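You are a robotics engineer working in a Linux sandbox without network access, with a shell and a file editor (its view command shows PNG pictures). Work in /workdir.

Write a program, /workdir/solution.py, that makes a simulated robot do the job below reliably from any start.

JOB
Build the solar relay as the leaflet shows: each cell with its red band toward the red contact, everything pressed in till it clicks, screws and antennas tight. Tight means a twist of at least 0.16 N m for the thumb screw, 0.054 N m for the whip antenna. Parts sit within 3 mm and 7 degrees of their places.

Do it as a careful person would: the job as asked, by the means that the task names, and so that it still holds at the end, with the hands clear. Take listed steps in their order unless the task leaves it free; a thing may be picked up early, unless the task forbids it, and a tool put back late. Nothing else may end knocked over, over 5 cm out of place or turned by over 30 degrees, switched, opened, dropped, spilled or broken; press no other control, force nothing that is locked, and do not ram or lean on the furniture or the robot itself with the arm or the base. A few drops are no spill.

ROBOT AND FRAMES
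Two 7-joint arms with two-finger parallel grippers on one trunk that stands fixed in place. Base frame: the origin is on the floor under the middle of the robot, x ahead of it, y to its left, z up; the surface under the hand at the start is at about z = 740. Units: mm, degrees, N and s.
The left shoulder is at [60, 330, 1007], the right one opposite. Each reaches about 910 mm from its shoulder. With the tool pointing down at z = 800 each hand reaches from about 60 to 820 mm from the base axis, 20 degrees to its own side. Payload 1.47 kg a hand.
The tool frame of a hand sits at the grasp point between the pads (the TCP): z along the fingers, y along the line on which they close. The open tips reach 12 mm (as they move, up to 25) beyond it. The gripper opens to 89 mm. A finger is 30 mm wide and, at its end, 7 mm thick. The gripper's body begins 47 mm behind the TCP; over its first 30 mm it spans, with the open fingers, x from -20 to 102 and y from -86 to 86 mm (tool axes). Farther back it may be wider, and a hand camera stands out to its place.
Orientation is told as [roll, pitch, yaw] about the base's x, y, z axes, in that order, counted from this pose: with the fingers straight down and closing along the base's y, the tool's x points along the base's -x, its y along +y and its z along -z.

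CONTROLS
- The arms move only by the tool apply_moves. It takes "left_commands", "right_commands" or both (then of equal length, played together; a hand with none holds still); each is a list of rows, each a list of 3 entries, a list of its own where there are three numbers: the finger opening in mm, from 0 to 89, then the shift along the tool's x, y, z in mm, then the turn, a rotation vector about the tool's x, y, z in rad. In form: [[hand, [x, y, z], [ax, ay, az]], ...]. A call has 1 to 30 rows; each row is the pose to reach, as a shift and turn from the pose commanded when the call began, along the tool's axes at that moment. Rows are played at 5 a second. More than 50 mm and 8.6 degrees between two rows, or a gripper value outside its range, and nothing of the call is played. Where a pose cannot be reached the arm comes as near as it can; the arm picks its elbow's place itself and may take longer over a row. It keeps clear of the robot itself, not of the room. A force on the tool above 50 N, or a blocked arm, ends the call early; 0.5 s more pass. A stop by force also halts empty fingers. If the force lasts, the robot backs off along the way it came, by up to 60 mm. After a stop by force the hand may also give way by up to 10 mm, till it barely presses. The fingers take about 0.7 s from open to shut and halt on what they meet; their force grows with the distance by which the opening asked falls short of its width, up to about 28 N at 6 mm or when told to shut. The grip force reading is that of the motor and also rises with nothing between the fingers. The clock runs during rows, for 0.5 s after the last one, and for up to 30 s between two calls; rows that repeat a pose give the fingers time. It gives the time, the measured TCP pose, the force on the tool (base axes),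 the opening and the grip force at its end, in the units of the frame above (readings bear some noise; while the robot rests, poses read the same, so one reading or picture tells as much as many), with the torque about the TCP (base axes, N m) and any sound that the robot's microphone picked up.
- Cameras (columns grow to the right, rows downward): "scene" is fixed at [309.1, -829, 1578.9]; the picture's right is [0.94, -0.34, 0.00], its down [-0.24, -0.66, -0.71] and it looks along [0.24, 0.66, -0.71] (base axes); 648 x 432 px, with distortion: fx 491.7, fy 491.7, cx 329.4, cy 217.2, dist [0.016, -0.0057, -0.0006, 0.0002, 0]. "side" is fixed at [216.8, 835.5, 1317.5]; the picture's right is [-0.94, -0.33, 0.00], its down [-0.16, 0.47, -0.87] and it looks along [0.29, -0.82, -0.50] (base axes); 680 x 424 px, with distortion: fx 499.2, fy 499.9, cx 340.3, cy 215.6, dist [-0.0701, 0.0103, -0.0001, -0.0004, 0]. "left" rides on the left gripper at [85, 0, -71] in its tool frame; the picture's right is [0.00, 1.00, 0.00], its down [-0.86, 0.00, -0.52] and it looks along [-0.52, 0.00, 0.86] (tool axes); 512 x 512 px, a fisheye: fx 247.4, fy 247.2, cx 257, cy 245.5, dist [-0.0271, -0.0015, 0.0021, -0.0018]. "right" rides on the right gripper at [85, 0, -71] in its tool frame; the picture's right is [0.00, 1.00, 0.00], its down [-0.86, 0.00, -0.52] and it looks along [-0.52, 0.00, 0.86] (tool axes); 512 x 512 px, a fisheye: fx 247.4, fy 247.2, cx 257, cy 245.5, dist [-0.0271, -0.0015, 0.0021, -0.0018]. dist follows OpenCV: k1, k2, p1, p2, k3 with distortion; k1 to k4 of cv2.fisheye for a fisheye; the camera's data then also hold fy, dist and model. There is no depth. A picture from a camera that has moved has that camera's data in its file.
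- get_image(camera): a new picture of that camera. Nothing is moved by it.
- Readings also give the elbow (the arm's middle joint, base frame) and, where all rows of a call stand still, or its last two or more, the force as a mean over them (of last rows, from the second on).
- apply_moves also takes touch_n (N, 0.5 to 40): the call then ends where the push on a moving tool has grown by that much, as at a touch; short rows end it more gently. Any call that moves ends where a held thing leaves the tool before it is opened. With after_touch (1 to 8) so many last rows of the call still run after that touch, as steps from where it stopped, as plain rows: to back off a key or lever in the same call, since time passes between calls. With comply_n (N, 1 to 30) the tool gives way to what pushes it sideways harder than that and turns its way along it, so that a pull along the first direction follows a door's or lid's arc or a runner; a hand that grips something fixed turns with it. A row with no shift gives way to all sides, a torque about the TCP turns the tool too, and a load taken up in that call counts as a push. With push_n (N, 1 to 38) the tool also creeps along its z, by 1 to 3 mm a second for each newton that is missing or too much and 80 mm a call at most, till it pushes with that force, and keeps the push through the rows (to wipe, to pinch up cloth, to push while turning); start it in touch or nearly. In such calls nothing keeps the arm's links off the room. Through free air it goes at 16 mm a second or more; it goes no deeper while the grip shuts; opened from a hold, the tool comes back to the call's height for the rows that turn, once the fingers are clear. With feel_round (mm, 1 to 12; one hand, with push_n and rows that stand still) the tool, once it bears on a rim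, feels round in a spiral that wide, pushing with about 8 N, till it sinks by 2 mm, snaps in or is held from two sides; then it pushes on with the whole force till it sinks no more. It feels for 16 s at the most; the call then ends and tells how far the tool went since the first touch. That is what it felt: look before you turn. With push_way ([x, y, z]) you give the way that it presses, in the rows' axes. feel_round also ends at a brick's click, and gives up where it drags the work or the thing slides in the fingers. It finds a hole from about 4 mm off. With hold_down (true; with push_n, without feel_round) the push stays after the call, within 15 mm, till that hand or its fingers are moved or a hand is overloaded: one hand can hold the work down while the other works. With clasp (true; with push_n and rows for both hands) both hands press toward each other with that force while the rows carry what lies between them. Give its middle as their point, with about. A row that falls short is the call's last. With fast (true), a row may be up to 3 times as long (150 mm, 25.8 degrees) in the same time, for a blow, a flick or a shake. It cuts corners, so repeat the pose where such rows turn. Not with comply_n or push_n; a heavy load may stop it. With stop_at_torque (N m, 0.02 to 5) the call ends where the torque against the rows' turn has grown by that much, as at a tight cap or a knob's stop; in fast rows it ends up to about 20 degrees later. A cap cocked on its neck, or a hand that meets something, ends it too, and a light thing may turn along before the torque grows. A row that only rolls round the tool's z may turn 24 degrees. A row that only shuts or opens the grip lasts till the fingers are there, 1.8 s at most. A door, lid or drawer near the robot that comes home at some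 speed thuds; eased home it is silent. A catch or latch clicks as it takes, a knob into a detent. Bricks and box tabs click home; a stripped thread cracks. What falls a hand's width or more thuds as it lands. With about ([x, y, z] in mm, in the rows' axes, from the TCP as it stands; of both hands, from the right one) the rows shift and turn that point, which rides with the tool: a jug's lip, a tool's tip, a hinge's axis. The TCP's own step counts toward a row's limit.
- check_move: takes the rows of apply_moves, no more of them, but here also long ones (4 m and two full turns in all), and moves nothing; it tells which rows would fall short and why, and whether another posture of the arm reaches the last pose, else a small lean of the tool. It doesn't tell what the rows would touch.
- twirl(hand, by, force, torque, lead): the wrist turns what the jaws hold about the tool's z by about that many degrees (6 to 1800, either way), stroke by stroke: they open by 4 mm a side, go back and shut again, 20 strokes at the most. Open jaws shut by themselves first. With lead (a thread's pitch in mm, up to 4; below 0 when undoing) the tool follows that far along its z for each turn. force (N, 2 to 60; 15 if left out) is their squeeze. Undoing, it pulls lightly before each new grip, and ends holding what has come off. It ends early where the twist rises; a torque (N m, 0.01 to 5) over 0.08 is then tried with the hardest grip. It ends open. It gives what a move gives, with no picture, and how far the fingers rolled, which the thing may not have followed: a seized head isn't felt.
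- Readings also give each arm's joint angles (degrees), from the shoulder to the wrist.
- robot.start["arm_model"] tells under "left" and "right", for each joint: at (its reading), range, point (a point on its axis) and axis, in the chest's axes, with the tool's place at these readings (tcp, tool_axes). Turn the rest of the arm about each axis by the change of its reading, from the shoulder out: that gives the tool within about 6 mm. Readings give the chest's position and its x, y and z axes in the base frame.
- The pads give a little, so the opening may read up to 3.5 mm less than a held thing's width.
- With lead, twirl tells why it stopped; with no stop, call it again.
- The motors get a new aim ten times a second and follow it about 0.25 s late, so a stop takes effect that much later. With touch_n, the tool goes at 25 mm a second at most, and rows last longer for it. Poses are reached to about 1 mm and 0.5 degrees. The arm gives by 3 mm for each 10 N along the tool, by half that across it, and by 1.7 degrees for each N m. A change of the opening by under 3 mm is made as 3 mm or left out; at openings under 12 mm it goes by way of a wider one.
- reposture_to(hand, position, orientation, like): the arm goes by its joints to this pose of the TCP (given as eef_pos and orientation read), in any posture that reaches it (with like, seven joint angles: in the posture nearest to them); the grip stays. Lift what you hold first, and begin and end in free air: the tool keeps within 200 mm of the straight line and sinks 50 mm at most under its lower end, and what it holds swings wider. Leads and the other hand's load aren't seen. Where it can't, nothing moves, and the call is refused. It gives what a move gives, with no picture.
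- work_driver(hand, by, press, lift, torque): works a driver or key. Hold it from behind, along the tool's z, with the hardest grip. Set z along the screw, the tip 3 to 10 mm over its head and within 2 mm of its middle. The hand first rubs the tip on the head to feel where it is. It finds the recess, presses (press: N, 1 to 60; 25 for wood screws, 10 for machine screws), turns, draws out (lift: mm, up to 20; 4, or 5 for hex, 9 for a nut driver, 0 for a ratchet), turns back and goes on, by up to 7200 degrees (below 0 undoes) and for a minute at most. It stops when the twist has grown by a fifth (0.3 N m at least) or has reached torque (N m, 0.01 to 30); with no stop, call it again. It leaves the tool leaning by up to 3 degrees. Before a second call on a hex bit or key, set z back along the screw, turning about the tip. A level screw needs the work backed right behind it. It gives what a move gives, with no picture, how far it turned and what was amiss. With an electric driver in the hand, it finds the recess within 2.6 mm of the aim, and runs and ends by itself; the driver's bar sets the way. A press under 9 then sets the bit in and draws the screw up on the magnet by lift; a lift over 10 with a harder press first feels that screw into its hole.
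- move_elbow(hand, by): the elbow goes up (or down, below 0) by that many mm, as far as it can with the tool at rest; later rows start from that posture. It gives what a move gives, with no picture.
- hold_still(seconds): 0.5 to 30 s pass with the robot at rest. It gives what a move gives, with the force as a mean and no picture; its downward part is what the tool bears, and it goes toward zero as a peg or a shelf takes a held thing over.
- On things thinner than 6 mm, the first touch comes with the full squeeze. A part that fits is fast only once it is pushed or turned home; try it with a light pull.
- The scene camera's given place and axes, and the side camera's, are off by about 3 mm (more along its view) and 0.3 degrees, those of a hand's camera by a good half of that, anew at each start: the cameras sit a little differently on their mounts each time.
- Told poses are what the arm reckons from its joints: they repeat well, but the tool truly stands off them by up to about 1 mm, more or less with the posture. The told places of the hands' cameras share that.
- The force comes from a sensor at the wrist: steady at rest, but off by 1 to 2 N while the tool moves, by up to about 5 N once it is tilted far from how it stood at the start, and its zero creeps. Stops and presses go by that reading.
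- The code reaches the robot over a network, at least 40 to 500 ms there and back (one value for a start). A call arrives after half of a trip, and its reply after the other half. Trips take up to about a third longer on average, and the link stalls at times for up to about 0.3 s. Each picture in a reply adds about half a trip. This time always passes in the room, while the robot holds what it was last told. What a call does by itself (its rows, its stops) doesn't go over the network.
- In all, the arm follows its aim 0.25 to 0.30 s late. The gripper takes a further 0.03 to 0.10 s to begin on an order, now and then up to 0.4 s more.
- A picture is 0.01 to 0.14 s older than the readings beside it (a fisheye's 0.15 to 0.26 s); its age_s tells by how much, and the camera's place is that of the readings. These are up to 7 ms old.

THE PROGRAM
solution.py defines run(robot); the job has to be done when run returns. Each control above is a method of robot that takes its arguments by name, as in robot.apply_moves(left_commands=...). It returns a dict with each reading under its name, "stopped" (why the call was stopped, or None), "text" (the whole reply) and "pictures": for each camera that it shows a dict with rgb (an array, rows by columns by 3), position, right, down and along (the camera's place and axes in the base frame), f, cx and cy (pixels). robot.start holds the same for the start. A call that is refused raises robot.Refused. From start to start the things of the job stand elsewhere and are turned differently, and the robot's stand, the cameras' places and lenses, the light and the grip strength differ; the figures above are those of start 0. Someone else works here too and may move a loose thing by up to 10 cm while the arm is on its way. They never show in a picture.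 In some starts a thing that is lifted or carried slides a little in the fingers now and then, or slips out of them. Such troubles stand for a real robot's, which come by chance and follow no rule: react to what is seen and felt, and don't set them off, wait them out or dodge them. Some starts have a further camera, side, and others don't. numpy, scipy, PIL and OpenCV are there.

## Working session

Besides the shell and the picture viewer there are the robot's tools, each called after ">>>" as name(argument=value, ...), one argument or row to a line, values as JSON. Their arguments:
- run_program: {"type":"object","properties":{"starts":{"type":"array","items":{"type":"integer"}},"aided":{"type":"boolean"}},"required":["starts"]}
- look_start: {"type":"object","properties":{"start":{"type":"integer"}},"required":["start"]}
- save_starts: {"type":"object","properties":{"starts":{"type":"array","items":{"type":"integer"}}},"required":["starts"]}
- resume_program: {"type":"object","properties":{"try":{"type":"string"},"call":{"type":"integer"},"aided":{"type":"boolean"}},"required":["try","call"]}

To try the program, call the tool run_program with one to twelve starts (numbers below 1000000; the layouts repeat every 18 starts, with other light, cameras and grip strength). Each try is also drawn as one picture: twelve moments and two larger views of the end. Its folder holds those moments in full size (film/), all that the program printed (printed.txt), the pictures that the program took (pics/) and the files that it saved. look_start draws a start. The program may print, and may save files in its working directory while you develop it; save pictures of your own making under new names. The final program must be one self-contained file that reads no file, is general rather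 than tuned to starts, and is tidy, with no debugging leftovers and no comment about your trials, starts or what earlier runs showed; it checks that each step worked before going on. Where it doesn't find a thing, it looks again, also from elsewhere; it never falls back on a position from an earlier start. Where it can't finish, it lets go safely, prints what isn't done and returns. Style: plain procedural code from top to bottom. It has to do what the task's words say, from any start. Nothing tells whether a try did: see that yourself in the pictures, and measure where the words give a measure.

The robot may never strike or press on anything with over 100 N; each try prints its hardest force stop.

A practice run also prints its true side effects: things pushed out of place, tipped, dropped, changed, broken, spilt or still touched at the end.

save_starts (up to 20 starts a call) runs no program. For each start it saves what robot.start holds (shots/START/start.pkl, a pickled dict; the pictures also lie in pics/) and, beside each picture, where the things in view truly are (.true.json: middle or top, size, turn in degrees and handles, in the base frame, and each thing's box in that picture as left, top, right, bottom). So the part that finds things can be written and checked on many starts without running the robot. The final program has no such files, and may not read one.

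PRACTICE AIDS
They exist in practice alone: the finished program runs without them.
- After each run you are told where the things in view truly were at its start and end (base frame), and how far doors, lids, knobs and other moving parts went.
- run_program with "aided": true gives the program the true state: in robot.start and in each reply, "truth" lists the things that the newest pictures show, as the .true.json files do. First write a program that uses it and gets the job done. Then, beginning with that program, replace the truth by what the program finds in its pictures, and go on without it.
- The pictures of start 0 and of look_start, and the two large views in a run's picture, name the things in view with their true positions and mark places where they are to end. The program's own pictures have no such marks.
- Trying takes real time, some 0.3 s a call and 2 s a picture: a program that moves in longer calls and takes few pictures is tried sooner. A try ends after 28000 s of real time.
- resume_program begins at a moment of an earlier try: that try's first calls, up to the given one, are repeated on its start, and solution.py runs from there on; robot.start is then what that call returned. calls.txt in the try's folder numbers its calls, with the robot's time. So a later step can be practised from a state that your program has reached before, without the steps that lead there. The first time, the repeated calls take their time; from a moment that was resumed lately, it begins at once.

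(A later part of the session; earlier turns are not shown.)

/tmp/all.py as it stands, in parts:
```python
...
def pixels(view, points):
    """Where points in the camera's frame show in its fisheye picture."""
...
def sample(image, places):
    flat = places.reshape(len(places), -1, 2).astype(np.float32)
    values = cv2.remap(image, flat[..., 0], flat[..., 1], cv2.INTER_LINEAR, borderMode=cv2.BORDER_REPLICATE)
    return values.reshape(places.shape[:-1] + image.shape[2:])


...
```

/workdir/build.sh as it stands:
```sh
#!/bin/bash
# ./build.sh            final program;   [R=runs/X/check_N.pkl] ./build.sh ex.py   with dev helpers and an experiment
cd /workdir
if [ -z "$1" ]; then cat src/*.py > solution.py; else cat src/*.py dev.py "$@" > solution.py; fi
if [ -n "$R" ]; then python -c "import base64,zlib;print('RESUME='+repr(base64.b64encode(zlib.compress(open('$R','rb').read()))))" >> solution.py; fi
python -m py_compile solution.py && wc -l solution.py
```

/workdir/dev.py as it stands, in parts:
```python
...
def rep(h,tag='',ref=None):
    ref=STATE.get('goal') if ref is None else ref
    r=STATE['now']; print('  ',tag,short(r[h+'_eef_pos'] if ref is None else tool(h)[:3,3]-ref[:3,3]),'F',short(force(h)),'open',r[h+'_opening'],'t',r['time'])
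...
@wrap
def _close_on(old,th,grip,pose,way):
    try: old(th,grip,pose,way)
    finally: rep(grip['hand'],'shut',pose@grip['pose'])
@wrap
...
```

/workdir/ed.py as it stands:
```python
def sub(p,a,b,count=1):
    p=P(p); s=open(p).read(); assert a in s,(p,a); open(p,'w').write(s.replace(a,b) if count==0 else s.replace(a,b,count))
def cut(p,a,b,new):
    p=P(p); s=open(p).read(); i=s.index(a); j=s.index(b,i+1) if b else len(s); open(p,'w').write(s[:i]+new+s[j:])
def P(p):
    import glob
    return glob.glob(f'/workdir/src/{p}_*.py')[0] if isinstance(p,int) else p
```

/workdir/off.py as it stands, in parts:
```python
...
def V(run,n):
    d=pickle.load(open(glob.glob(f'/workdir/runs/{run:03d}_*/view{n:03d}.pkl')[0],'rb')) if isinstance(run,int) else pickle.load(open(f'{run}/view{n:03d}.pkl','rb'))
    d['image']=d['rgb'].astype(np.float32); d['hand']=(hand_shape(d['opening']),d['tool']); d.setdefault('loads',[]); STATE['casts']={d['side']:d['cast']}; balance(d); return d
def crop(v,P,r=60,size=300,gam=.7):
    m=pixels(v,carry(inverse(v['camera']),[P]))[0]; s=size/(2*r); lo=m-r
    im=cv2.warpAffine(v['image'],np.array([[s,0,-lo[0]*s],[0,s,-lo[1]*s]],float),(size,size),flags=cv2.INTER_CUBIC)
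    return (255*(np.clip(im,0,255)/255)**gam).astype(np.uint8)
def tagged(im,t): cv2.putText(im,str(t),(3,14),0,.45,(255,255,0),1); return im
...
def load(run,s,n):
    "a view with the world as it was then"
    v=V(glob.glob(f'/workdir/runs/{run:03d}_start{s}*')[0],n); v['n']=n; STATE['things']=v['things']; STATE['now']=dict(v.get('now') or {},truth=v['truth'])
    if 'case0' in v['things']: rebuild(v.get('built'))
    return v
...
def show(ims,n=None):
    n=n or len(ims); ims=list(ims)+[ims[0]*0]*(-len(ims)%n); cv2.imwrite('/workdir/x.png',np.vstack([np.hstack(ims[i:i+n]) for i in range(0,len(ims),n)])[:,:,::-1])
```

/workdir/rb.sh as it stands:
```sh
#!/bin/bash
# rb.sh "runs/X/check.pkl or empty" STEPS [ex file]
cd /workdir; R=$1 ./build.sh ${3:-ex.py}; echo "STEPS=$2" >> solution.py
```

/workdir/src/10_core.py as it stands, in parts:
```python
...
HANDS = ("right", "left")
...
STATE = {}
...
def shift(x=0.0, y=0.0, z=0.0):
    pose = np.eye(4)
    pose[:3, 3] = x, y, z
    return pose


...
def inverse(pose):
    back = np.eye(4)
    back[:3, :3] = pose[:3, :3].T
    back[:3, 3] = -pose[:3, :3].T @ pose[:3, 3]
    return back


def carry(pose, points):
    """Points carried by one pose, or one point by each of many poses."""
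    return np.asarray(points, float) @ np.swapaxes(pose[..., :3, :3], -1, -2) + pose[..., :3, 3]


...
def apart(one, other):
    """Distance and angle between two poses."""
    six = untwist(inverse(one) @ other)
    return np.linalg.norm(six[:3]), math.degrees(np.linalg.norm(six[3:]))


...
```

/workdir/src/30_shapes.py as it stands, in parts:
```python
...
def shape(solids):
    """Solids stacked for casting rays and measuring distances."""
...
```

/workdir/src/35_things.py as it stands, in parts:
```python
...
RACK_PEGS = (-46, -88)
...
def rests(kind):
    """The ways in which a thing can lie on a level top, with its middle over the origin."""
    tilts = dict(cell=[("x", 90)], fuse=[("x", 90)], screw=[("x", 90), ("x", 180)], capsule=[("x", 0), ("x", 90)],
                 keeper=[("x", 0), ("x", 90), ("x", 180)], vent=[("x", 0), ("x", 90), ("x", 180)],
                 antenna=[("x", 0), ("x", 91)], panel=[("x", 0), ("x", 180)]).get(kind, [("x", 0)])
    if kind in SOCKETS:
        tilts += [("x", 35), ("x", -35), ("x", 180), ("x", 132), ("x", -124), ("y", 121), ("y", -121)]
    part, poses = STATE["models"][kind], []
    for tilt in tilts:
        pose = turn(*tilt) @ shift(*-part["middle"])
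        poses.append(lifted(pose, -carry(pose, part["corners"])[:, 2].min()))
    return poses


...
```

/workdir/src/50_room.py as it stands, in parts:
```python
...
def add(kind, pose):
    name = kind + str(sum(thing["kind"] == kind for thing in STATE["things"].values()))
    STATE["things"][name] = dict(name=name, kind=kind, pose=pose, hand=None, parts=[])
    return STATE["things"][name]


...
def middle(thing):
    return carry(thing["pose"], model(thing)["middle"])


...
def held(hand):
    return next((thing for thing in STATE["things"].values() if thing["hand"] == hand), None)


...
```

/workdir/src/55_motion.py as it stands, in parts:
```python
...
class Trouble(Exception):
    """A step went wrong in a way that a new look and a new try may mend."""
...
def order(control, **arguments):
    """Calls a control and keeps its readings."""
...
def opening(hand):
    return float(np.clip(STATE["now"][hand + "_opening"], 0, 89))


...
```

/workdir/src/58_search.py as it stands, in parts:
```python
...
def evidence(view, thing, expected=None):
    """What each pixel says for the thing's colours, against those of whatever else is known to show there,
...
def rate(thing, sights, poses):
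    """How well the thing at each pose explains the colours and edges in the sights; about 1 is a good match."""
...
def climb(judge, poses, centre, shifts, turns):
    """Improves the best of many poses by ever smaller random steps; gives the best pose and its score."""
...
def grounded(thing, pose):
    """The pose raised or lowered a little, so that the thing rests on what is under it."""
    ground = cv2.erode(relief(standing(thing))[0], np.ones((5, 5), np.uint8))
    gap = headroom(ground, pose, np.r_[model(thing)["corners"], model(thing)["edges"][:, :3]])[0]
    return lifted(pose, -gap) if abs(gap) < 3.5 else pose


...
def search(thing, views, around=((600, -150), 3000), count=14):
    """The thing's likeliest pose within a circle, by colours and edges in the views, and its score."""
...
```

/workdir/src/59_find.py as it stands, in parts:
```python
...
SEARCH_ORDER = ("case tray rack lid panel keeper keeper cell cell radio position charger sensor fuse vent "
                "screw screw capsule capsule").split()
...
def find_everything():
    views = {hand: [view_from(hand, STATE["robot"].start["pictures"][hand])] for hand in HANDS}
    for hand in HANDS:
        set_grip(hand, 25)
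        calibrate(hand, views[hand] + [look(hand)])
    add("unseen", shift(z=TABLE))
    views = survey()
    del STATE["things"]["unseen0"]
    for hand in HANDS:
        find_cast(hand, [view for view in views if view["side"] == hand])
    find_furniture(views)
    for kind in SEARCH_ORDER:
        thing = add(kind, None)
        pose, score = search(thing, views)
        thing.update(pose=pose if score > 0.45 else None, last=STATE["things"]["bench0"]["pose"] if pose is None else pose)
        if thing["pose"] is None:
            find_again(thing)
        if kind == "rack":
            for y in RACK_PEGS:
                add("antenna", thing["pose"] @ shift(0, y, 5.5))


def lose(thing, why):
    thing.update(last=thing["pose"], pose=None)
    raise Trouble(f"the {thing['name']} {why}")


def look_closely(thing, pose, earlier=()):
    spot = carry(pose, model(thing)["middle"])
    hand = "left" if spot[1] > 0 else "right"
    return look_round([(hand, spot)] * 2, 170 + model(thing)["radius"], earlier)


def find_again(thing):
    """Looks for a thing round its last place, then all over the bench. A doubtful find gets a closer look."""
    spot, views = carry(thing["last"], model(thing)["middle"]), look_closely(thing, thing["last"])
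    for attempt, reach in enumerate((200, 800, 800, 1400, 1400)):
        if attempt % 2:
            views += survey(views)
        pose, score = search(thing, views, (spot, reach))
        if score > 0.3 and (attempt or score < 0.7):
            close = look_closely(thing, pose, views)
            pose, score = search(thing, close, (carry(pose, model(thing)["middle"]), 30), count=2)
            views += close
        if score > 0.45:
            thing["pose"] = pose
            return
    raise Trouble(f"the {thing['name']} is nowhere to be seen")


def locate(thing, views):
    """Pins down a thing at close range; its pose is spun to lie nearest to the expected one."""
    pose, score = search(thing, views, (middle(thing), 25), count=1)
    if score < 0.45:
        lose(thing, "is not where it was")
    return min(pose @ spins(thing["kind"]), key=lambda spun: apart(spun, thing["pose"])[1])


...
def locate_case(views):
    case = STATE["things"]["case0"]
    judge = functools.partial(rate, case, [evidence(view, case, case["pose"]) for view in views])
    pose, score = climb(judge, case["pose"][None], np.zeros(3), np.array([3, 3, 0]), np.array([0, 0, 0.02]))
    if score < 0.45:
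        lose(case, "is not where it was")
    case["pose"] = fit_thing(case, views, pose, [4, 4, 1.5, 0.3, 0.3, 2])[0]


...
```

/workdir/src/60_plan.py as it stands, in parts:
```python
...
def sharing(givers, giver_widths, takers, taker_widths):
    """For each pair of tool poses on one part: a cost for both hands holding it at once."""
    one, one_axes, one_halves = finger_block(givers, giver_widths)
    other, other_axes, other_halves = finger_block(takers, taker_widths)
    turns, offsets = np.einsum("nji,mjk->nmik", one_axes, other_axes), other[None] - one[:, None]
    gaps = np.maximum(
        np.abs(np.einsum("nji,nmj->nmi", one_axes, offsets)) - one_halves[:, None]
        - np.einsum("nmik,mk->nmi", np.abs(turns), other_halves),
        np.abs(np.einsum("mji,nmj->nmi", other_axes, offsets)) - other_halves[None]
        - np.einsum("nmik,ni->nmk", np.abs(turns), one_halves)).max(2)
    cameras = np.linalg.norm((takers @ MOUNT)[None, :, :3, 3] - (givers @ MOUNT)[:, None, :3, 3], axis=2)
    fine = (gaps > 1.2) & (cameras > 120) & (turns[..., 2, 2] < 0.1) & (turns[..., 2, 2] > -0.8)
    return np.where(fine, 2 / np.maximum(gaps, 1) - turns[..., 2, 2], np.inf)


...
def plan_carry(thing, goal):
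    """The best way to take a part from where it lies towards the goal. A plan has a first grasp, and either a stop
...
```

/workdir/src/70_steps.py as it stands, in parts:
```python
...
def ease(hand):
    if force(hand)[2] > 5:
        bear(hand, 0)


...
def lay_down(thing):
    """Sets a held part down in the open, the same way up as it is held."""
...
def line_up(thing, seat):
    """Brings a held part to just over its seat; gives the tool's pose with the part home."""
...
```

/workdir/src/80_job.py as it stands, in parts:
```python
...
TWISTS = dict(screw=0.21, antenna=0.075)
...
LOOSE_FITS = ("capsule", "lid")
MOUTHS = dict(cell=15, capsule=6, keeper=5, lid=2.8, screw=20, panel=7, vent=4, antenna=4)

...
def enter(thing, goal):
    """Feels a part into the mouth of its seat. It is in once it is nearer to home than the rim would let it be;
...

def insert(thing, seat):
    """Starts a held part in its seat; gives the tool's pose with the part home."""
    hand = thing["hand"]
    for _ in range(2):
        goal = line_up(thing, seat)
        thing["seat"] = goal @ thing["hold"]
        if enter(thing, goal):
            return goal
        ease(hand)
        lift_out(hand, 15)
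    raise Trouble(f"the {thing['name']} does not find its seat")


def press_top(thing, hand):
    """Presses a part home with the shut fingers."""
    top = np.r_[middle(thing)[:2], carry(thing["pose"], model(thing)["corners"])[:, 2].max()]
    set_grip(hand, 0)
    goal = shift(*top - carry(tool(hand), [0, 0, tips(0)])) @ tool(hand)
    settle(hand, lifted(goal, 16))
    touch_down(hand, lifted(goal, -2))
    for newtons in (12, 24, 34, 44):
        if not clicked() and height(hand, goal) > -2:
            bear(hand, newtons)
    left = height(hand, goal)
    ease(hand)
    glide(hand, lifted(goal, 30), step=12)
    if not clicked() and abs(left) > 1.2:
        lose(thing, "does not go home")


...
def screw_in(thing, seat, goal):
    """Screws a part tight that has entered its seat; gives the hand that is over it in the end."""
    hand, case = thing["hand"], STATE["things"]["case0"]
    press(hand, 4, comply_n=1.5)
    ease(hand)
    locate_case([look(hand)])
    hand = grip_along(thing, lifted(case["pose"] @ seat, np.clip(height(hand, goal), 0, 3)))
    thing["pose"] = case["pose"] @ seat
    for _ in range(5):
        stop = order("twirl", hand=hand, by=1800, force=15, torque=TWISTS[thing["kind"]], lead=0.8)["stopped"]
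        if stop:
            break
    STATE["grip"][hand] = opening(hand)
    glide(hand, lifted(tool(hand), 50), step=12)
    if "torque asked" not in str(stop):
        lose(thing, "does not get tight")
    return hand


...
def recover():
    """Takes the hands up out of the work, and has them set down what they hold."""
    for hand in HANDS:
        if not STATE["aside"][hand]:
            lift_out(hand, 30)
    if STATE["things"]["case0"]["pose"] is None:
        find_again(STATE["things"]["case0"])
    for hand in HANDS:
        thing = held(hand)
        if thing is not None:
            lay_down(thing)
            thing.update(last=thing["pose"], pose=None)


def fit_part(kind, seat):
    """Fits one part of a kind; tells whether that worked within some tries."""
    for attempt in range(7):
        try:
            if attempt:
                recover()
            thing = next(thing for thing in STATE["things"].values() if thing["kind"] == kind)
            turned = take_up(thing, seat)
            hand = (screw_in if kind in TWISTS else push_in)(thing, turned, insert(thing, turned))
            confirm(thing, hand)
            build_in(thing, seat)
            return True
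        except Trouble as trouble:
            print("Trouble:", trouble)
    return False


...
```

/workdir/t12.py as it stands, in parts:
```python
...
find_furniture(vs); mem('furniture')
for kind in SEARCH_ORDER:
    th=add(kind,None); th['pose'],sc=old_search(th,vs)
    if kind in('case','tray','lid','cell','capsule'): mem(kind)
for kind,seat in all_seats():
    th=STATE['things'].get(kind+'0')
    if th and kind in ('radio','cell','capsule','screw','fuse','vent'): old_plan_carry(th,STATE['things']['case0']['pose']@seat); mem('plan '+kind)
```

```bash
cd /workdir; pkill -f 'mem.log' ; seg(){ grep -v '^$' runs/$1/printed.txt | awk "/^$2/{p=1} /^$3/{p=0} p" | grep -v '  case #' | cut -c1-170; }; seg 028_start10 charger0 sensor0 | head -24; echo; seg 028_start11 sensor0 fuse0 | head -8; echo; seg 028_start15 capsule1 keeper | head -12; echo; seg 028_start5 screw0 screw1
```

```text
charger0 left cost 0.5 lean 0 w 16 at [620.8 165.1 749.8]  t 153.3 call 74 cpu 93
   search #24 charger0 0.41 [-0.7 0.7 0.1 0.1 0 -0.7] up [0 0 1] ERR [-88 19.8 -0.1] 17 tilt 30
Trouble: the charger0 is not where it was
   search #26 charger0 1.03 [708.2 145.6 748.2] up [0 0.5 0.9] ERR [0.2 -0.4 -1.8] 180 tilt 30
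charger0 left cost 6.5 lean 1 w 16 at [708.2 145.6 750.1] STOP t 173.1 call 85 cpu 99
   search #28 charger0 1.14 [-2.1 0.1 -0.6 1.2 4.3 0] up [0 0.6 0.8] ERR [-1.9 -0.3 -0.5] 180 tilt 30
   shut [0.1 0.5 29.6] F [0.1 0.4 -0.3] open 28.1 t 194.8
Trouble: the fingers missed the charger
charger0 left cost 7.4 lean 25 w 16 at [706.1 145.7 750.6] STOP t 196.2 call 96 cpu 102
   search #30 charger0 0.91 [17.7 -30 -1.6 95.4 -6 147.2] up [0 -0.5 0.9] ERR [-0.2 -0.3 -1] 31 tilt 30
charger0 left cost 6.9 lean 9 w 16 at [723.8 115.7 750.3] STOP t 203.7 call 101 cpu 106
   search #32 charger0 1.06 [0.3 0.7 -0.6 1.2 -3 2.2] up [0 -0.5 0.9] ERR [0.1 0.4 -0.3] 28 tilt 30
   shut [0.4 0.8 30.2] F [0 0.1 0] open 28.1 t 222.3
Trouble: the fingers missed the charger
charger0 left cost 9.3 lean 12 w 28 at [724.1 116.4 750.1] STOP t 223.8 call 114 cpu 110
   search #34 charger0 1.76 [0.6 0.3 -1.7 1.7 0.9 -2.8] up [0 -0.5 0.9] ERR [-0.3 -0.3 -1.6] 29 tilt 30
   shut [0.4 0.5 0.1] F [-0.1 0.3 0.8] open 28.1 t 240.2
   hold #35 [-0.1 0 0.8 0 0 0] ERR [-0.1 -0.2 -0.1] 35 tilt 36
   touch [0.1 -0.1 4.4] F [0.1 0.1 0.2] open 28.1 t 250.4
charger0 left cost 1.2 lean 35 w 16 at [375 -35 750.7]  t 252.9 call 132 cpu 111
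   search #37 charger0 1.67 [1.1 0.6 -1.1 0 0.1 -0.6] up [0 -0.6 0.8] ERR [0.1 0.6 -0.5] 35 tilt 30
   shut [0.6 0.4 0.4] F [-0.6 0.1 1.2] open 16.1 t 265.3
   hold #38 [0 0 -0.3 0 0 0] ERR [1 0.7 0.9] 0 tilt 5
   hold #39 [0 0 1.5 0 0 0] ERR [-0.2 0.7 0] 1 tilt 5

sensor0 left cost 4.0 lean 10 w 18 at [659.9 160.6 749.8]  t 195.7 call 107 cpu 94
   search #29 sensor0 0.87 [1 0 1 0 0 0.1] up [0 0 1] ERR [-19 23.6 0.8] 2 tilt 0
   shut [0.4 -0.5 29.9] F [-0.2 -0.3 -0.3] open 30.0 t 217.2
Trouble: the fingers missed the sensor
sensor0 left cost 4.4 lean 10 w 14 at [661 160.6 749.8]  t 218.5 call 120 cpu 96
   search #31 sensor0 1.62 [18.9 -23 0.9 -0.1 -0.1 1.1] up [0 0 1] ERR [-0.1 0.5 0.7] 1 tilt 0
sensor0 left cost 3.4 lean 10 w 18 at [679.9 137.5 749.8]  t 224.3 call 125 cpu 97
   near #33 panel0 [1.2 2.4 0.1]

capsule1 right cost 1.3 lean 12 w 16 at [468.7 -117.1 756.4]  t 499.3 call 244 cpu 134
   search #56 capsule1 0.90 [-0.6 -1.8 -1.8 -10.1 7.3 -2.9] up [0 0 1] ERR [1.1 1.1 -0.5] 4 tilt 0
capsule1 right cost 0.7 lean 0 w 16 at [468.1 -118.9 755]  t 516.2 call 249 cpu 137
   search #58 capsule1 0.47 [0 1.4 0.3 10.1 1.2 -4.6] up [-0.1 -0.1 1] ERR [17.1 57.5 0.3] 10 tilt 0
   shut [-0.7 -0.6 29.8] F [0 -0.2 0.1] open 28.1 t 538.7
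Trouble: the fingers missed the capsule
capsule1 right cost 1.0 lean 10 w 16 at [468.1 -117.5 756.2]  t 540.5 call 262 cpu 140
   search #60 capsule1 0.17 [46.5 6 3.2 12.2 -14.5 -6.2] up [-0.3 -0.3 0.9] ERR [63.6 63.5 4.4] 27 tilt 0
Trouble: the capsule1 is not where it was
   search #62 capsule1 0.92 [451.6 -174.6 754.6] up [0 0 1] ERR [0.6 0.4 -0.4] 1 tilt 0
capsule1 right cost 0.9 lean 0 w 16 at [451.6 -174.6 755]  t 557.6 call 272 cpu 145
   search #64 capsule1 1.07 [0.2 -0.2 1.5 0.1 -0.2 -6.6] up [0 0 1] ERR [0.8 0.2 1.5] 7 tilt 0

screw0 right cost 9.8 lean 25 w 23 at [876.4 -493.5 751.4] STOP t 724.3 call 379 cpu 185
   search #88 screw0 1.30 [-0.6 -0.7 -0.8 -0.1 0.2 -0.3] up [0 1 0] ERR [-0.2 -0.3 -0.4] 0 tilt 90
   shut [-0.1 -0.6 -1.1] F [0 -0.1 0] open 22.0 t 747.5
   hold #89 [-0.1 0 0.2 0 0 0] ERR [-0.5 -0.4 -0.8] 90 tilt 90
   touch [0.6 0.1 3.2] F [0 0 0] open 22.0 t 760.1
screw0 right cost 4.2 lean 0 w 5 at [390 -50 751.4] PASS t 762.9 call 398 cpu 189
   search #91 screw0 1.28 [0 -0.1 -0.7 0 0.1 0.2] up [0 1 0] ERR [-1 -0.1 -0.3] 90 tilt 90
   shut [0 -0.1 0.1] F [-0.1 0 0] open 4.8 t 776.3
     >> reposture_to stopped (right hand): the held thing left the tool
     swing wanted [26.2 12.8 0 131.6 76.3 40.9 52.8] got [40.2 8 2.8 135.2 -8.5 37.6 -74.4]
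Trouble: the screw0 slipped out of the fingers
   search #93 screw0 1.34 [385.2 -51.7 751.1] up [0 1 0] ERR [-0.8 0.3 2.1] 32 tilt 80
screw0 right cost 4.2 lean 0 w 5 at [385.2 -51.7 751.4] PASS t 787.7 call 414 cpu 194
   search #95 screw0 1.26 [0.6 -0.1 -0.3 0.1 0.1 0.8] up [0 1 0] ERR [-0.1 0.2 2.1] 33 tilt 80
   shut [0.1 0.3 -0.4] F [-0.1 -0.3 0.4] open 4.4 t 803.6
   pass #97 [0.2 -0.1 -1.9 0 0 -0.1] ERR [0.4 -5 2.1] 45 tilt 33
   shut [-0.3 0.2 0.4] F [-0.6 0.8 1.3] open 22.8 t 824.4
   hold #98 [0 0 -0.9 0 0 0] ERR [-0.7 4 0.2] 1 tilt 12
   hold #99 [0 0 0.1 0 0 0] ERR [-0.4 3.2 0.9] 1 tilt 12
   over lean 1 [-0.5 0.3 38.7] F [0 -0.1 0.2] open 22.8 t 843.3
   touch [0.2 0.6 34.4] F [0.3 -0.1 0.2] open 22.8 t 845.1
   press 5  [-0.3 0.9 34.3] F [1.1 -0.2 4.9] open 22.8 t 847.3
   press 5 comply_n [-0.1 0.8 34.4] F [-0.2 0.9 5.6] open 22.8 t 849.5
     >> apply_moves the left tool went since the first touch: [0.5, 1.1, -6.3]
   press 5 feel_round [0.5 1.7 27.9] F [0.5 0.8 4.7] open 22.8 t 866.5
   hold #100 [0 0 -0.5 0 0 0] ERR [-1.4 7.8 -3.4] 4 tilt 31
   hold #101 [0 0 -0.1 0 0 0] ERR [-1 8.8 -2.7] 4 tilt 31
   over lean 0 [0.2 -0.1 39.4] F [-0.2 0.1 -0.2] open 22.8 t 877.5
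   touch [0.6 0.2 29.9] F [0.8 0.1 0.7] open 22.8 t 879.6
   press 5  [-0.3 0.6 29.5] F [0.2 1.3 4.2] open 22.8 t 881.8
   press 5 comply_n [-0.1 0.5 29.4] F [0.4 0 3.3] open 22.8 t 884.0
     >> apply_moves the left tool went since the first touch: [-1.7, 5.7, -8.3] stopped in row 7 (left hand): it sank and bears again, or is held from two sides
   press 5 feel_round [-1.8 6.4 21.2] F [0.4 -0.1 0.8] open 22.4 t 892.0
Trouble: the screw0 does not find its seat
   touch [-146.8 28.3 -18.6] F [0.2 -0.2 0.7] open 22.4 t 900.9
   search #103 screw0 1.26 [390.1 -64.4 747.6] up [-0.5 -0.8 0.2] ERR [-0.9 -0.4 -0.4] 119 tilt 77
screw0 left cost 5.4 lean 12 w 5 at [390.1 -64.4 748.3] PASS t 914.7 call 472 cpu 203
   search #105 screw0 1.35 [0.2 -1.9 2.3 -11.6 -2.2 1.3] up [0 1 0] ERR [-0.6 -2.3 2.6] 118 tilt 77
   shut [0.6 -0.4 -0.7] F [0.2 -0.1 0.4] open 4.8 t 938.3
   pass #107 [0 0.5 -2 0 0 -0.1] ERR [0.3 3.9 3.1] 45 tilt 33
   shut [-0.7 -0.2 -0.1] F [0.8 -0.5 0.2] open 22.4 t 958.6
   hold #108 [0 0 -1.1 0 0 0] ERR [-0.6 4.4 0.8] 5 tilt 12
   hold #109 [0 0 -0.2 0 0 0] ERR [-0.4 5.3 1] 5 tilt 12
   over lean 0 [-0.2 -0.1 39.2] F [1.3 -2.3 -0.4] open 22.4 t 972.6
   touch [-0.1 -0.1 36.7] F [0.5 0.1 0.1] open 22.4 t 974.1
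   press 5  [-0.5 -0.1 36.7] F [0.8 -0.1 4.1] open 22.4 t 976.4
   press 5 comply_n [-0.5 -0.1 36.7] F [0.9 -0.1 4.3] open 22.4 t 978.9
     >> apply_moves the right tool went since the first touch: [-1.5, 4.2, -10.9] stopped in row 7 (right hand): it sank and bears again, or is held from two sides
   press 5 feel_round [-1.9 4.2 25.9] F [-0.3 0 1.7] open 22.0 t 995.4
   hold #110 [0 0 0.8 0 0 0] ERR [-1.4 11.9 -5.6] 5 tilt 42
   hold #111 [0 0 0.1 0 0 0] ERR [0.3 12.4 -5.4] 5 tilt 42
   over lean 0 [-0.6 0.2 38.5] F [0.3 0.1 -0.1] open 22.0 t 1005.4
   touch [-0.1 0.4 24.7] F [0.2 0.1 0.7] open 22.0 t 1007.9
   press 5  [-0.5 0.5 24.6] F [0.7 0.4 4.8] open 22.0 t 1010.1
   press 5 comply_n [-0.5 0.5 24.5] F [0.5 0.4 4.6] open 22.0 t 1012.3
     >> apply_moves the right tool went since the first touch: [-1.8, 3.8, -7.3] stopped in row 7 (right hand): it sank and bears again, or is held from two sides
   press 5 feel_round [-2.4 4.2 17.3] F [0.3 0.2 0.8] open 22.0 t 1019.1
   press 4 comply_n [-2 5.3 16.2] F [-0.5 0.7 3.4] open 22.0 t 1021.3
     >> twirl fingers rolled: 0.0 strokes: 0 stopped: the jaws are shut, and hold nothing
   twirled [-0.1 -0.1 2.8] F [0 -0.2 0.5] open 0.0 t 1034.8
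Trouble: the screw0 does not get tight
   search #114 screw0 1.30 [532.5 -56 766.3] up [0 0 -1] ERR [-0.5 0 0.3] 90 tilt 180
screw0 right cost 7.4 lean 40 w 5 at [532.5 -56 766.1] PASS t 1043.4 call 535 cpu 218
   near #116 tray0 [-1 1.4 0]
   search #116 screw0 1.21 [0.1 0.5 -0.3 -0.6 -0.3 5.4] up [0 0 -1] ERR [-0.4 0.5 -0.2] 90 tilt 180
   shut [-0.3 -0.2 0.4] F [-0.2 0 0] open 4.8 t 1066.7
   pass #118 [-0.9 0.7 -2.7 0 0 0] ERR [0.7 -2.7 0.2] 27 tilt 70
   shut [-0.7 0.2 -0.1] F [-1 0.7 -0.3] open 22.8 t 1086.7
   hold #119 [0 0 -0.3 0 0 0] ERR [0.2 -2 -2] 7 tilt 0
   hold #120 [0 0 -0.1 0 0 0] ERR [-0.4 -2.2 -0.9] 7 tilt 1
   over lean 1 [-0.7 -0.4 39.4] F [-0.3 0 -0.2] open 22.8 t 1104.1
   touch [0.2 -0.8 3.1] F [-1.5 -1.3 -0.2] open 22.4 t 1109.0
   press 4 comply_n [0.5 0.2 1.4] F [0.5 -0.1 2.9] open 22.4 t 1111.2
     >> twirl fingers rolled: 1080.0 strokes: 7
   twirled [1.5 1.5 -0.2] F [0 0 0] open 34.4 t 1184.0
     >> twirl fingers rolled: 1080.0 strokes: 7
   twirled [1.5 1.3 -0.9] F [-0.5 0 -0.2] open 34.4 t 1253.2
     >> twirl fingers rolled: 33.0 strokes: 2 stopped: the twist at the wrist rose to the torque asked for
   twirled [1.6 1.4 -0.8] F [-0.2 -0.3 -0.2] open 34.0 t 1275.2
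   seen #122 ERR [-2.2 -2.3 1.1] 1 tilt 0
```

```bash
cd /workdir && ls runs/028_start5/film | tail -4; python - <<'E'
import cv2,numpy as np,glob
for s in (5,):
    for f in sorted(glob.glob(f'runs/028_start{s}/film/*'))[-3:]: print(f,cv2.imread(f).shape)
print(cv2.imread('runs/028_start5/film.png').shape)
E
```

```text
08_1067s.png
09_1322s.png
10_1579s.png
11_1852s.png
runs/028_start5/film/09_1322s.png (400, 640, 3)
runs/028_start5/film/10_1579s.png (400, 640, 3)
runs/028_start5/film/11_1852s.png (400, 640, 3)
(1000, 1280, 3)
```

```bash
cd /workdir && for d in runs/028_start* runs/026_start6 runs/026_start12 runs/022_start[12]; do echo "$(basename $d): $(grep -v '^$' $d/printed.txt | awk '/^[a-z]+[0-9] (left|right)/{cur=$1} /heard:/{sub(/.*heard: /,""); sub(/ stopped.*/,""); printf "%s:%s ", substr(cur,1,3), $0}')"; done | sed 's/:snap//g' | cut -c1-200
python - <<'E'
import glob,re,collections,numpy as np
T=collections.defaultdict(list); E=collections.defaultdict(list); F=collections.defaultdict(list); N=collections.Counter()
for f in glob.glob('runs/02[68]_start*/printed.txt')+glob.glob('runs/022*/printed.txt'):
    cur=None; over=False; last=None
    for l in open(f):
        m=re.match(r'([a-z]+)\d (left|right)',l)
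        if m: cur=m[1]
        if l.startswith('   over'): over=True
        m=re.match(r'   (touch|press \d+ ?\w*) +\[(\S+) (\S+) (\S+)\] F \[(\S+) (\S+) (\S+)\]',l)
        if m and m[1]=='touch' and over: T[cur].append(float(m[4])); over=False
        if m and 'feel' in m[1]: N[cur]+=1
        if m and m[1]!='touch': last=float(m[4]); F[cur].append(float(m[7]))
        if l.startswith('   seen') and last is not None: E[cur].append(last)
for k in T: print(k,len(T[k]),'touch',np.percentile(T[k],[0,10,50,90,100]).round(1),'end',np.percentile(E[k],[0,50,100]).round(1),'maxF',max(F[k]),'feel',N[k])
E
```

```text
028_start10: rad pos cha sen fus cel cel kee kee pan ven 
028_start11: rad pos cha sen fus cel cel kee kee pan ven 
028_start13: rad pos cha sen fus cel cel kee kee pan ven 
028_start14: rad pos cha sen fus cel cel kee kee pan ven 
028_start15: rad pos cha sen fus cel cel kee kee pan ven 
028_start5: rad pos cha sen fus cel cel kee kee pan ven 
028_start7: rad pos cha sen fus cel cel kee kee pan ven 
028_start8: rad pos cha sen fus cel cel kee kee pan ven 
026_start6: rad pos cha sen fus cel cel kee kee pan ven 
026_start12: rad pos cha sen fus cel cel kee kee pan ven 
022_start1: rad pos cha sen fus cel cel kee kee pan ven 
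022_start2: rad pos cha sen fus cel cel kee kee pan ven 
radio 14 touch [6.2 6.4 7.4 7.9 9. ] end [-2.2 -0.2  1.2] maxF 35.8 feel 0
position 14 touch [4.1 6.  7.  7.8 8. ] end [-3.1 -0.6  0.5] maxF 27.9 feel 0
charger 14 touch [5.5 6.4 7.2 8.6 8.9] end [-3.4  0.2  0.9] maxF 34.7 feel 0
sensor 13 touch [4.5 6.6 7.1 8.2 8.8] end [-2.8 -0.2  1.2] maxF 37.1 feel 0
fuse 13 touch [5.  5.8 6.7 8.6 8.9] end [-5.  -1.5  2.6] maxF 25.1 feel 0
cell 26 touch [ 5.8  6.2  7.6 13.6 14.6] end [-2.7  0.2  1.3] maxF 27.3 feel 0
capsule 26 touch [-0.8 -0.2  1.2 10.8 12. ] end [-1.3  0.5  1.9] maxF 9.5 feel 0
keeper 26 touch [0.4 1.2 3.8 7.6 8.1] end [-0.9  0.5  1.2] maxF 29.2 feel 0
lid 13 touch [-0.3 -0.3  0.5  4.   5.4] end [-0.9 -0.1  0.7] maxF 8.6 feel 0
screw 31 touch [ 2.4  3.1  5.6 33.6 36.7] end [ 1.4  4.9 18.3] maxF 5.6 feel 5
panel 12 touch [ 3.7  5.   8.  10.2 10.8] end [-5.9  1.6  3.2] maxF 31.1 feel 0
vent 12 touch [1.4 1.9 2.8 5.1 5.7] end [-0.9  0.   1.6] maxF 26.8 feel 0
antenna 24 touch [0.3 0.7 3.6 5.8 6.4] end [-0.8  1.3  3.8] maxF 6.0 feel 1
```

```bash
cd /workdir && export OMP_NUM_THREADS=1 && cat > ends.py <<'E'
exec(open('off.py').read())
ims=[]
for d in sorted(glob.glob(f'runs/{sys.argv[1]}_start*')):
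    s=int(d.split('start')[1]); n=int(sorted(glob.glob(d+'/view*.pkl'))[-1][-7:-4]); v=V(d,n); c=v['things']['case0']['pose']
    ims.append(tagged(crop(v,carry(c,[0,0,70]),r=215,size=330),s))
show(ims,4)
E
python ends.py 028
```

```text
(no output)
```

View /workdir/x.png

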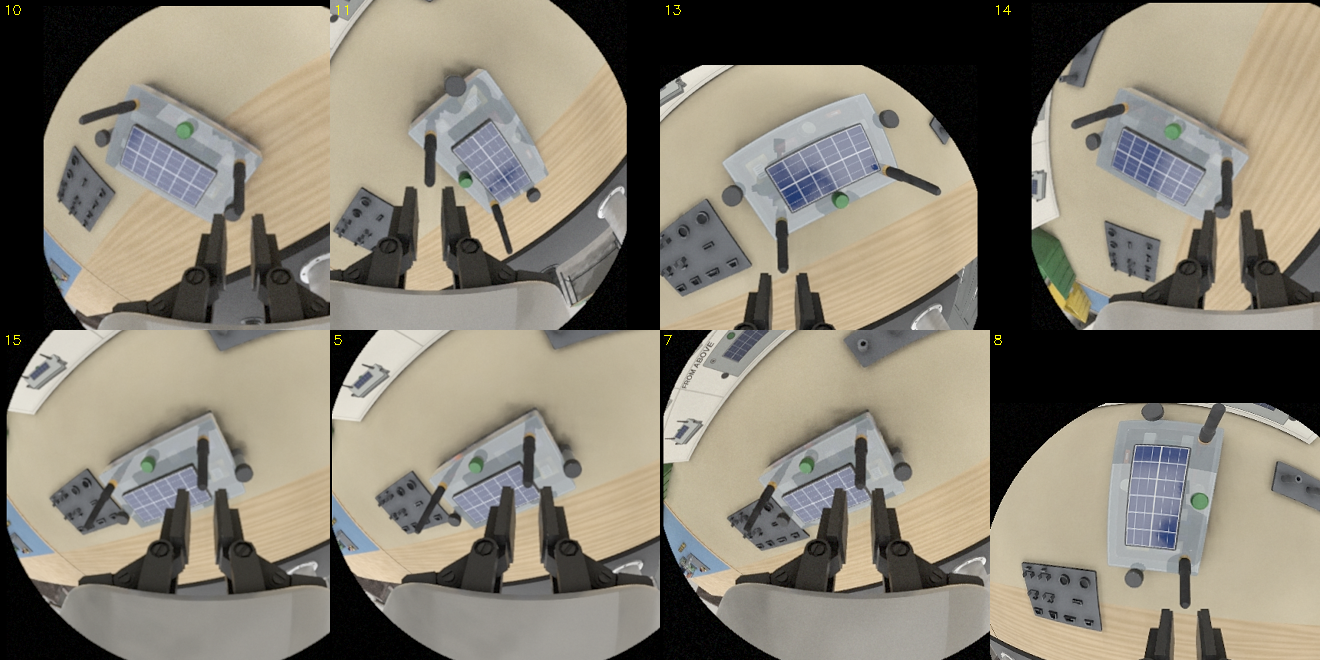

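```bash
cd /workdir && export OMP_NUM_THREADS=1 && cat > t10.py <<'E'
exec(open('off.py').read())
import re
ims=[]
for d in sorted(glob.glob('runs/028_start*'))+['runs/026_start6','runs/026_start12']+sorted(glob.glob('runs/022_start[124]')):
    t=open(d+'/printed.txt').read(); n=int(re.findall(r'seen #(\d+)',t)[6]); v=V(d,n); c=v['things']['case0']['pose']
    g=np.stack(np.meshgrid(np.arange(-95,-3,.4),np.arange(50,-50,-.4)),-1); P=carry(inverse(v['camera'])@c,np.dstack([g,np.full(g.shape[:2],25.)]))
    ims.append(tagged((255*(np.clip(sample(v['image'],pixels(v,P)),0,255)/255)**.7).astype(np.uint8),d[14:]))
show(ims,7)
for r,s,a,name in ((28,11,29,'sensor0'),(28,15,58,'capsule1'),(28,15,56,'capsule1'),(28,10,24,'charger0'),(28,10,28,'charger0'),(28,5,105,'screw0')):
    vs=[load(r,s,k) for k in (a-1,a)]; th=STATE['things'][name]; P,sc=old_search(th,vs,(middle(th),25),count=1)
    print(s,name,round(sc,2),[rate(th,[evidence(v,th,th['pose'])],P[None]).round(2)[0] for v in vs])
E
python t10.py
```

```text
11 sensor0 0.88 [np.float64(2.01), np.float64(-0.48)]
15 capsule1 0.47 [np.float64(1.24), np.float64(-0.49)]
15 capsule1 0.9 [np.float64(0.8), np.float64(0.75)]
10 charger0 0.41 [np.float64(1.64), np.float64(-0.94)]
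10 charger0 1.14 [np.float64(0.71), np.float64(0.98)]
5 screw0 1.35 [np.float64(1.11), np.float64(1.47)]
```

View /workdir/x.png

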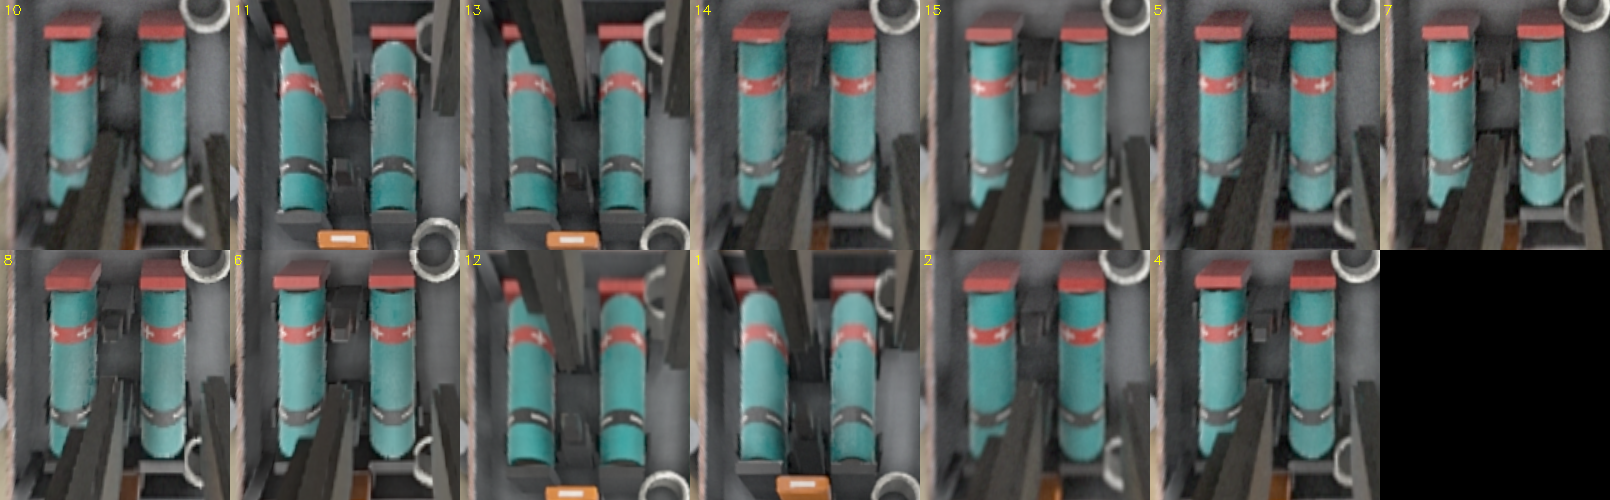

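```bash
cd /workdir && export OMP_NUM_THREADS=1 && python - <<'E'
from ed import *
sub(35,'screw=[("x", 90), ("x", 180)]','screw=[("x", 90), ("x", 78), ("x", 180)]')
sub(60,'''2 / np.maximum(gaps, 1) - turns[..., 2, 2], np.inf)''','''2 / np.maximum(gaps, 1) - turns[..., 2, 2] + 0.8 * np.abs(turns[..., 1, 1]), np.inf)''')
sub(60,'''"""For each pair of tool poses on one part: a cost for both hands holding it at once."""''','''"""For each pair of tool poses on one part: a cost for both hands holding it at once. Crossed closing lines are
    best, as the second pinch then squares up what the first left loose."""''')
sub(80,'screw=20, panel','screw=10, panel')
cut(80,'def insert','def press_top','''def insert(thing, seat):
    """Starts a held part in its seat; gives the tool's pose with the part home."""
    goal = line_up(thing, seat)
    thing["seat"] = goal @ thing["hold"]
    if not enter(thing, goal):
        ease(thing["hand"])
        raise Trouble(f"the {thing['name']} does not find its seat")
    return goal


''')
sub(80,'for attempt in range(7)','for attempt in range(10)')
sub(80,'''        stop = order("twirl", hand=hand, by=1800, force=15, torque=TWISTS[thing["kind"]], lead=0.8)["stopped"]
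        if stop:
            break
''','''        stop = order("twirl", hand=hand, by=1800, force=15, torque=TWISTS[thing["kind"]], lead=0.8)["stopped"] or ""
        if "torque asked" in stop or "hold nothing" in stop:
            break
''')
sub(80,'not in str(stop)','not in stop')
sub(59,'''    pose, score = search(thing, views, (middle(thing), 25), count=1)
    if score < 0.45:
''','''    pose, score = search(thing, views, (middle(thing), 25), count=1)
    if score < 0.45 or rate(thing, [evidence(views[-1], thing, thing["pose"])], pose[None])[0] < 0.1:
''')
sub(59,'''    judge = functools.partial(rate, case, [evidence(view, case, case["pose"]) for view in views])
    pose, score = climb(judge, case["pose"][None], np.zeros(3), np.array([3, 3, 0]), np.array([0, 0, 0.02]))
    if score < 0.45:
''','''    sights = [evidence(view, case, case["pose"]) for view in views]
    pose, score = climb(functools.partial(rate, case, sights), case["pose"][None], np.zeros(3), np.array([3, 3, 0]),
                        np.array([0, 0, 0.02]))
    if score < 0.45 or rate(case, sights[-1:], pose[None])[0] < 0.25:
''')
cut(59,'    for kind in SEARCH_ORDER:','def lose','''    for kind in SEARCH_ORDER:
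        thing = add(kind, None)
        pose, score = search(thing, views)
        thing.update(pose=pose if score > 0.45 else None, last=STATE["things"]["bench0"]["pose"] if pose is None else pose)
        try:
            keep_track(thing)
        except Trouble as trouble:
            print("Trouble:", trouble)
    rack = STATE["things"]["rack0"]
    for y in RACK_PEGS:
        add("antenna", None if rack["pose"] is None else rack["pose"] @ shift(0, y, 5.5))["last"] = rack["last"]


''') if 0 else None
E
cat > t10.py <<'E'
exec(open('off.py').read())
import re
for s in (5,8,11,14):
    t=open(f'runs/028_start{s}/printed.txt').read(); out=[]
    for n in map(int,re.findall(r'case #(\d+)',t)):
        v=load(28,s,n); c=STATE['things']['case0']; sg=[evidence(v,c,c['pose'])]
        out.append(climb(functools.partial(rate,c,sg),c['pose'][None],np.zeros(3),np.array([2,2,0]),np.array([0,0,.01]))[1])
    print(s,np.round(out,1).tolist())
E
python t10.py
```

```text
5 [2.1, 1.9, 2.0, 1.6, 1.6, 1.4, 1.8, 1.8, 1.9, 1.8, 1.9, 1.5, 2.1, 1.5, 1.9, 1.7, 1.7, 1.5, 1.3, 1.1, 1.6, 0.9, 2.0, 0.7, 0.8, 0.7, 0.9, 0.7, 0.7, 0.7, 0.8, 0.7, 0.6, 0.8, 0.7, 0.6, 0.8, 0.9, 0.8, 0.8, 0.6, 1.2, 1.0, 1.4, 0.9, 0.8, 1.1, 1.1, 1.1]
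8 [2.0, 1.5, 2.1, 1.8, 2.1, 1.6, 1.7, 1.3, 1.9, 1.9, 1.9, 1.5, 2.0, 1.6, 2.1, 1.5, 1.8, 1.7, 1.7, 1.1, 1.7, 0.9, 2.1, 0.6, 0.9, 1.2, 1.1, 1.2, 1.0, 0.9, 0.8, 0.7, 1.1, 0.9, 1.3, 0.9, 0.9, 1.1, 1.2, 1.2]
11 [2.1, 1.5, 2.0, 1.9, 2.0, 1.4, 2.0, 1.7, 1.7, 1.3, 2.0, 1.7, 2.0, 1.5, 1.9, 1.4, 1.8, 1.7, 1.7, 1.2, 1.7, 1.0, 2.1, 0.6, 0.8, 0.7, 0.6, 1.4, 1.1, 1.0, 1.2, 0.6, 1.2, 1.0, 1.3, 0.9, 0.8, 1.1, 1.1, 1.1]
14 [2.0, 1.4, 2.0, 1.8, 2.0, 1.4, 1.7, 1.3, 1.9, 1.8, 1.8, 1.5, 2.0, 1.8, 2.1, 1.4, 1.7, 1.7, 1.6, 1.2, 1.6, 0.9, 2.1, 0.6, 0.8, 0.8, 0.7, 0.8, 0.9, 0.8, 0.8, 0.5, 1.1, 1.0, 1.4, 0.9, 0.9, 1.0, 1.1, 1.1]
```

```bash
cd /workdir && export OMP_NUM_THREADS=1 && cat > t10.py <<'E'
exec(open('off.py').read())
import re
rng=np.random.default_rng(0)
for s in (5,14):
    t=open(f'runs/028_start{s}/printed.txt').read(); out=[]
    for n in list(map(int,re.findall(r'case #(\d+)',t)))[::2]:
        v=load(28,s,n); c=STATE['things']['case0']; a=rng.uniform(0,7); P=shift(*rng.uniform(25,100)*np.array([np.cos(a),np.sin(a)]))@c['pose']; sg=[evidence(v,c,P)]
        Q,sc=climb(functools.partial(rate,c,sg),P[None],np.zeros(3),np.array([3,3,0]),np.array([0,0,.02])); out.append(f"{sc:.1f}/{apart(Q,c['pose'])[0]:.0f}")
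    print(s,*out)
    # a full search for the case with the lid on
    ns=list(map(int,re.findall(r'seen #(\d+)',t)))
    for k in (11,13,15):
        vs=[load(28,s,n) for n in (ns[k+1]-2,ns[k+1]-1) ]; c=STATE['things']['case0']; true=c['pose']; c.update(last=shift(60,50)@true,pose=None)
        P,sc=old_search(c,vs,(c['last'][:3,3],200)); print('   search',k,round(sc,2),np.round(apart(P,true),1))
E
python t10.py
```

```text
5 0.4/39 1.9/2 -0.3/99 -0.7/90 -0.8/80 1.7/0 1.9/0 0.5/36 -0.7/61 -0.3/41 -0.1/25 -0.3/73 -0.0/42 -0.4/93 -0.1/77 -0.0/56 -0.3/66 0.1/53 -0.4/74 -0.2/53 -0.2/53 0.2/40 -0.4/81 0.2/55 -0.2/92
   search 11 0.59 [1.1 0.5]
   search 13 0.24 [0.2 0.4]
   search 15 0.69 [0.9 0.6]
14 1.8/2 1.9/1 0.5/22 -0.5/76 0.2/24 0.3/44 -0.6/67 -0.7/63 -0.8/91 0.4/18 -0.6/104 -0.4/99 0.0/47 -0.1/89 -0.2/51 -0.2/68 -0.6/84 0.3/77 -0.5/96 -0.2/79
   search 11 0.74 [1.3 0.3]
   search 13 0.34 [0.5 0.2]
   search 15 0.85 [1.2 0.5]
```

```bash
cd /workdir && export OMP_NUM_THREADS=1 && python - <<'E'
from ed import *
cut(59,'    for kind in SEARCH_ORDER:','def lose','''    for kind in SEARCH_ORDER:
        thing = add(kind, None)
        pose, score = search(thing, views)
        thing.update(pose=pose if score > 0.45 else None, last=STATE["things"]["bench0"]["pose"] if pose is None else pose)
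        try:
            where(thing)
        except Trouble as trouble:
            print("Trouble:", trouble)
    rack = STATE["things"]["rack0"]
    for y in RACK_PEGS:
        add("antenna", None if rack["pose"] is None else rack["pose"] @ shift(0, y, 5.5))["last"] = rack["last"]


''')
cut(59,'        if score > 0.3 and (attempt','def locate(','''        if score > 0.2 and (attempt or score < 0.7):
            thing["pose"] = pose
            close = look_closely(thing, pose, views)
            pose, score = search(thing, close, (middle(thing), 30), count=2)
            views += close
        thing["pose"] = pose if score > 0.45 else None
        if thing["pose"] is not None:
            return
    raise Trouble(f"the {thing['name']} is nowhere to be seen")


def where(thing):
    """A thing's pose. If that is not known, the thing is looked for first."""
    if thing["pose"] is None:
        find_again(thing)
    return thing["pose"]


''')
sub(59,'if score < 0.45 or rate(case, sights[-1:], pose[None])[0] < 0.25:','if score < 0.38 or rate(case, sights[-1:], pose[None])[0] < 0.25:')
sub(70,'''        if thing["pose"] is None:
            find_again(thing)
        thing["pose"] = grounded(thing, thing["pose"])
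        plan = plan_carry(thing, STATE["things"]["case0"]["pose"] @ seat)
''','''        goal = where(STATE["things"]["case0"]) @ seat
        thing["pose"] = grounded(thing, where(thing))
        plan = plan_carry(thing, goal)
''')
sub(80,'''    if STATE["things"]["case0"]["pose"] is None:
        find_again(STATE["things"]["case0"])
    for hand in HANDS:
        thing = held(hand)
        if thing is not None:
            lay_down(thing)
''','''    for hand in HANDS:
        thing = held(hand)
        if thing is not None:
            where(STATE["things"]["case0"])
            lay_down(thing)
''')
sub('dev.py','''@wrap
def _close_on(''','''@wrap
def _set_grip(old,hand,w):
    old(hand,w)
    if w==0: STATE['shut']=opening(hand)
@wrap
def _close_on(''')
sub('dev.py',"finally: rep(grip['hand'],'shut',","finally: rep(grip['hand'],f\"shut {STATE.get('shut')}\",")
E
./rb.sh "" "[]"
```

```text
2282 solution.py
```

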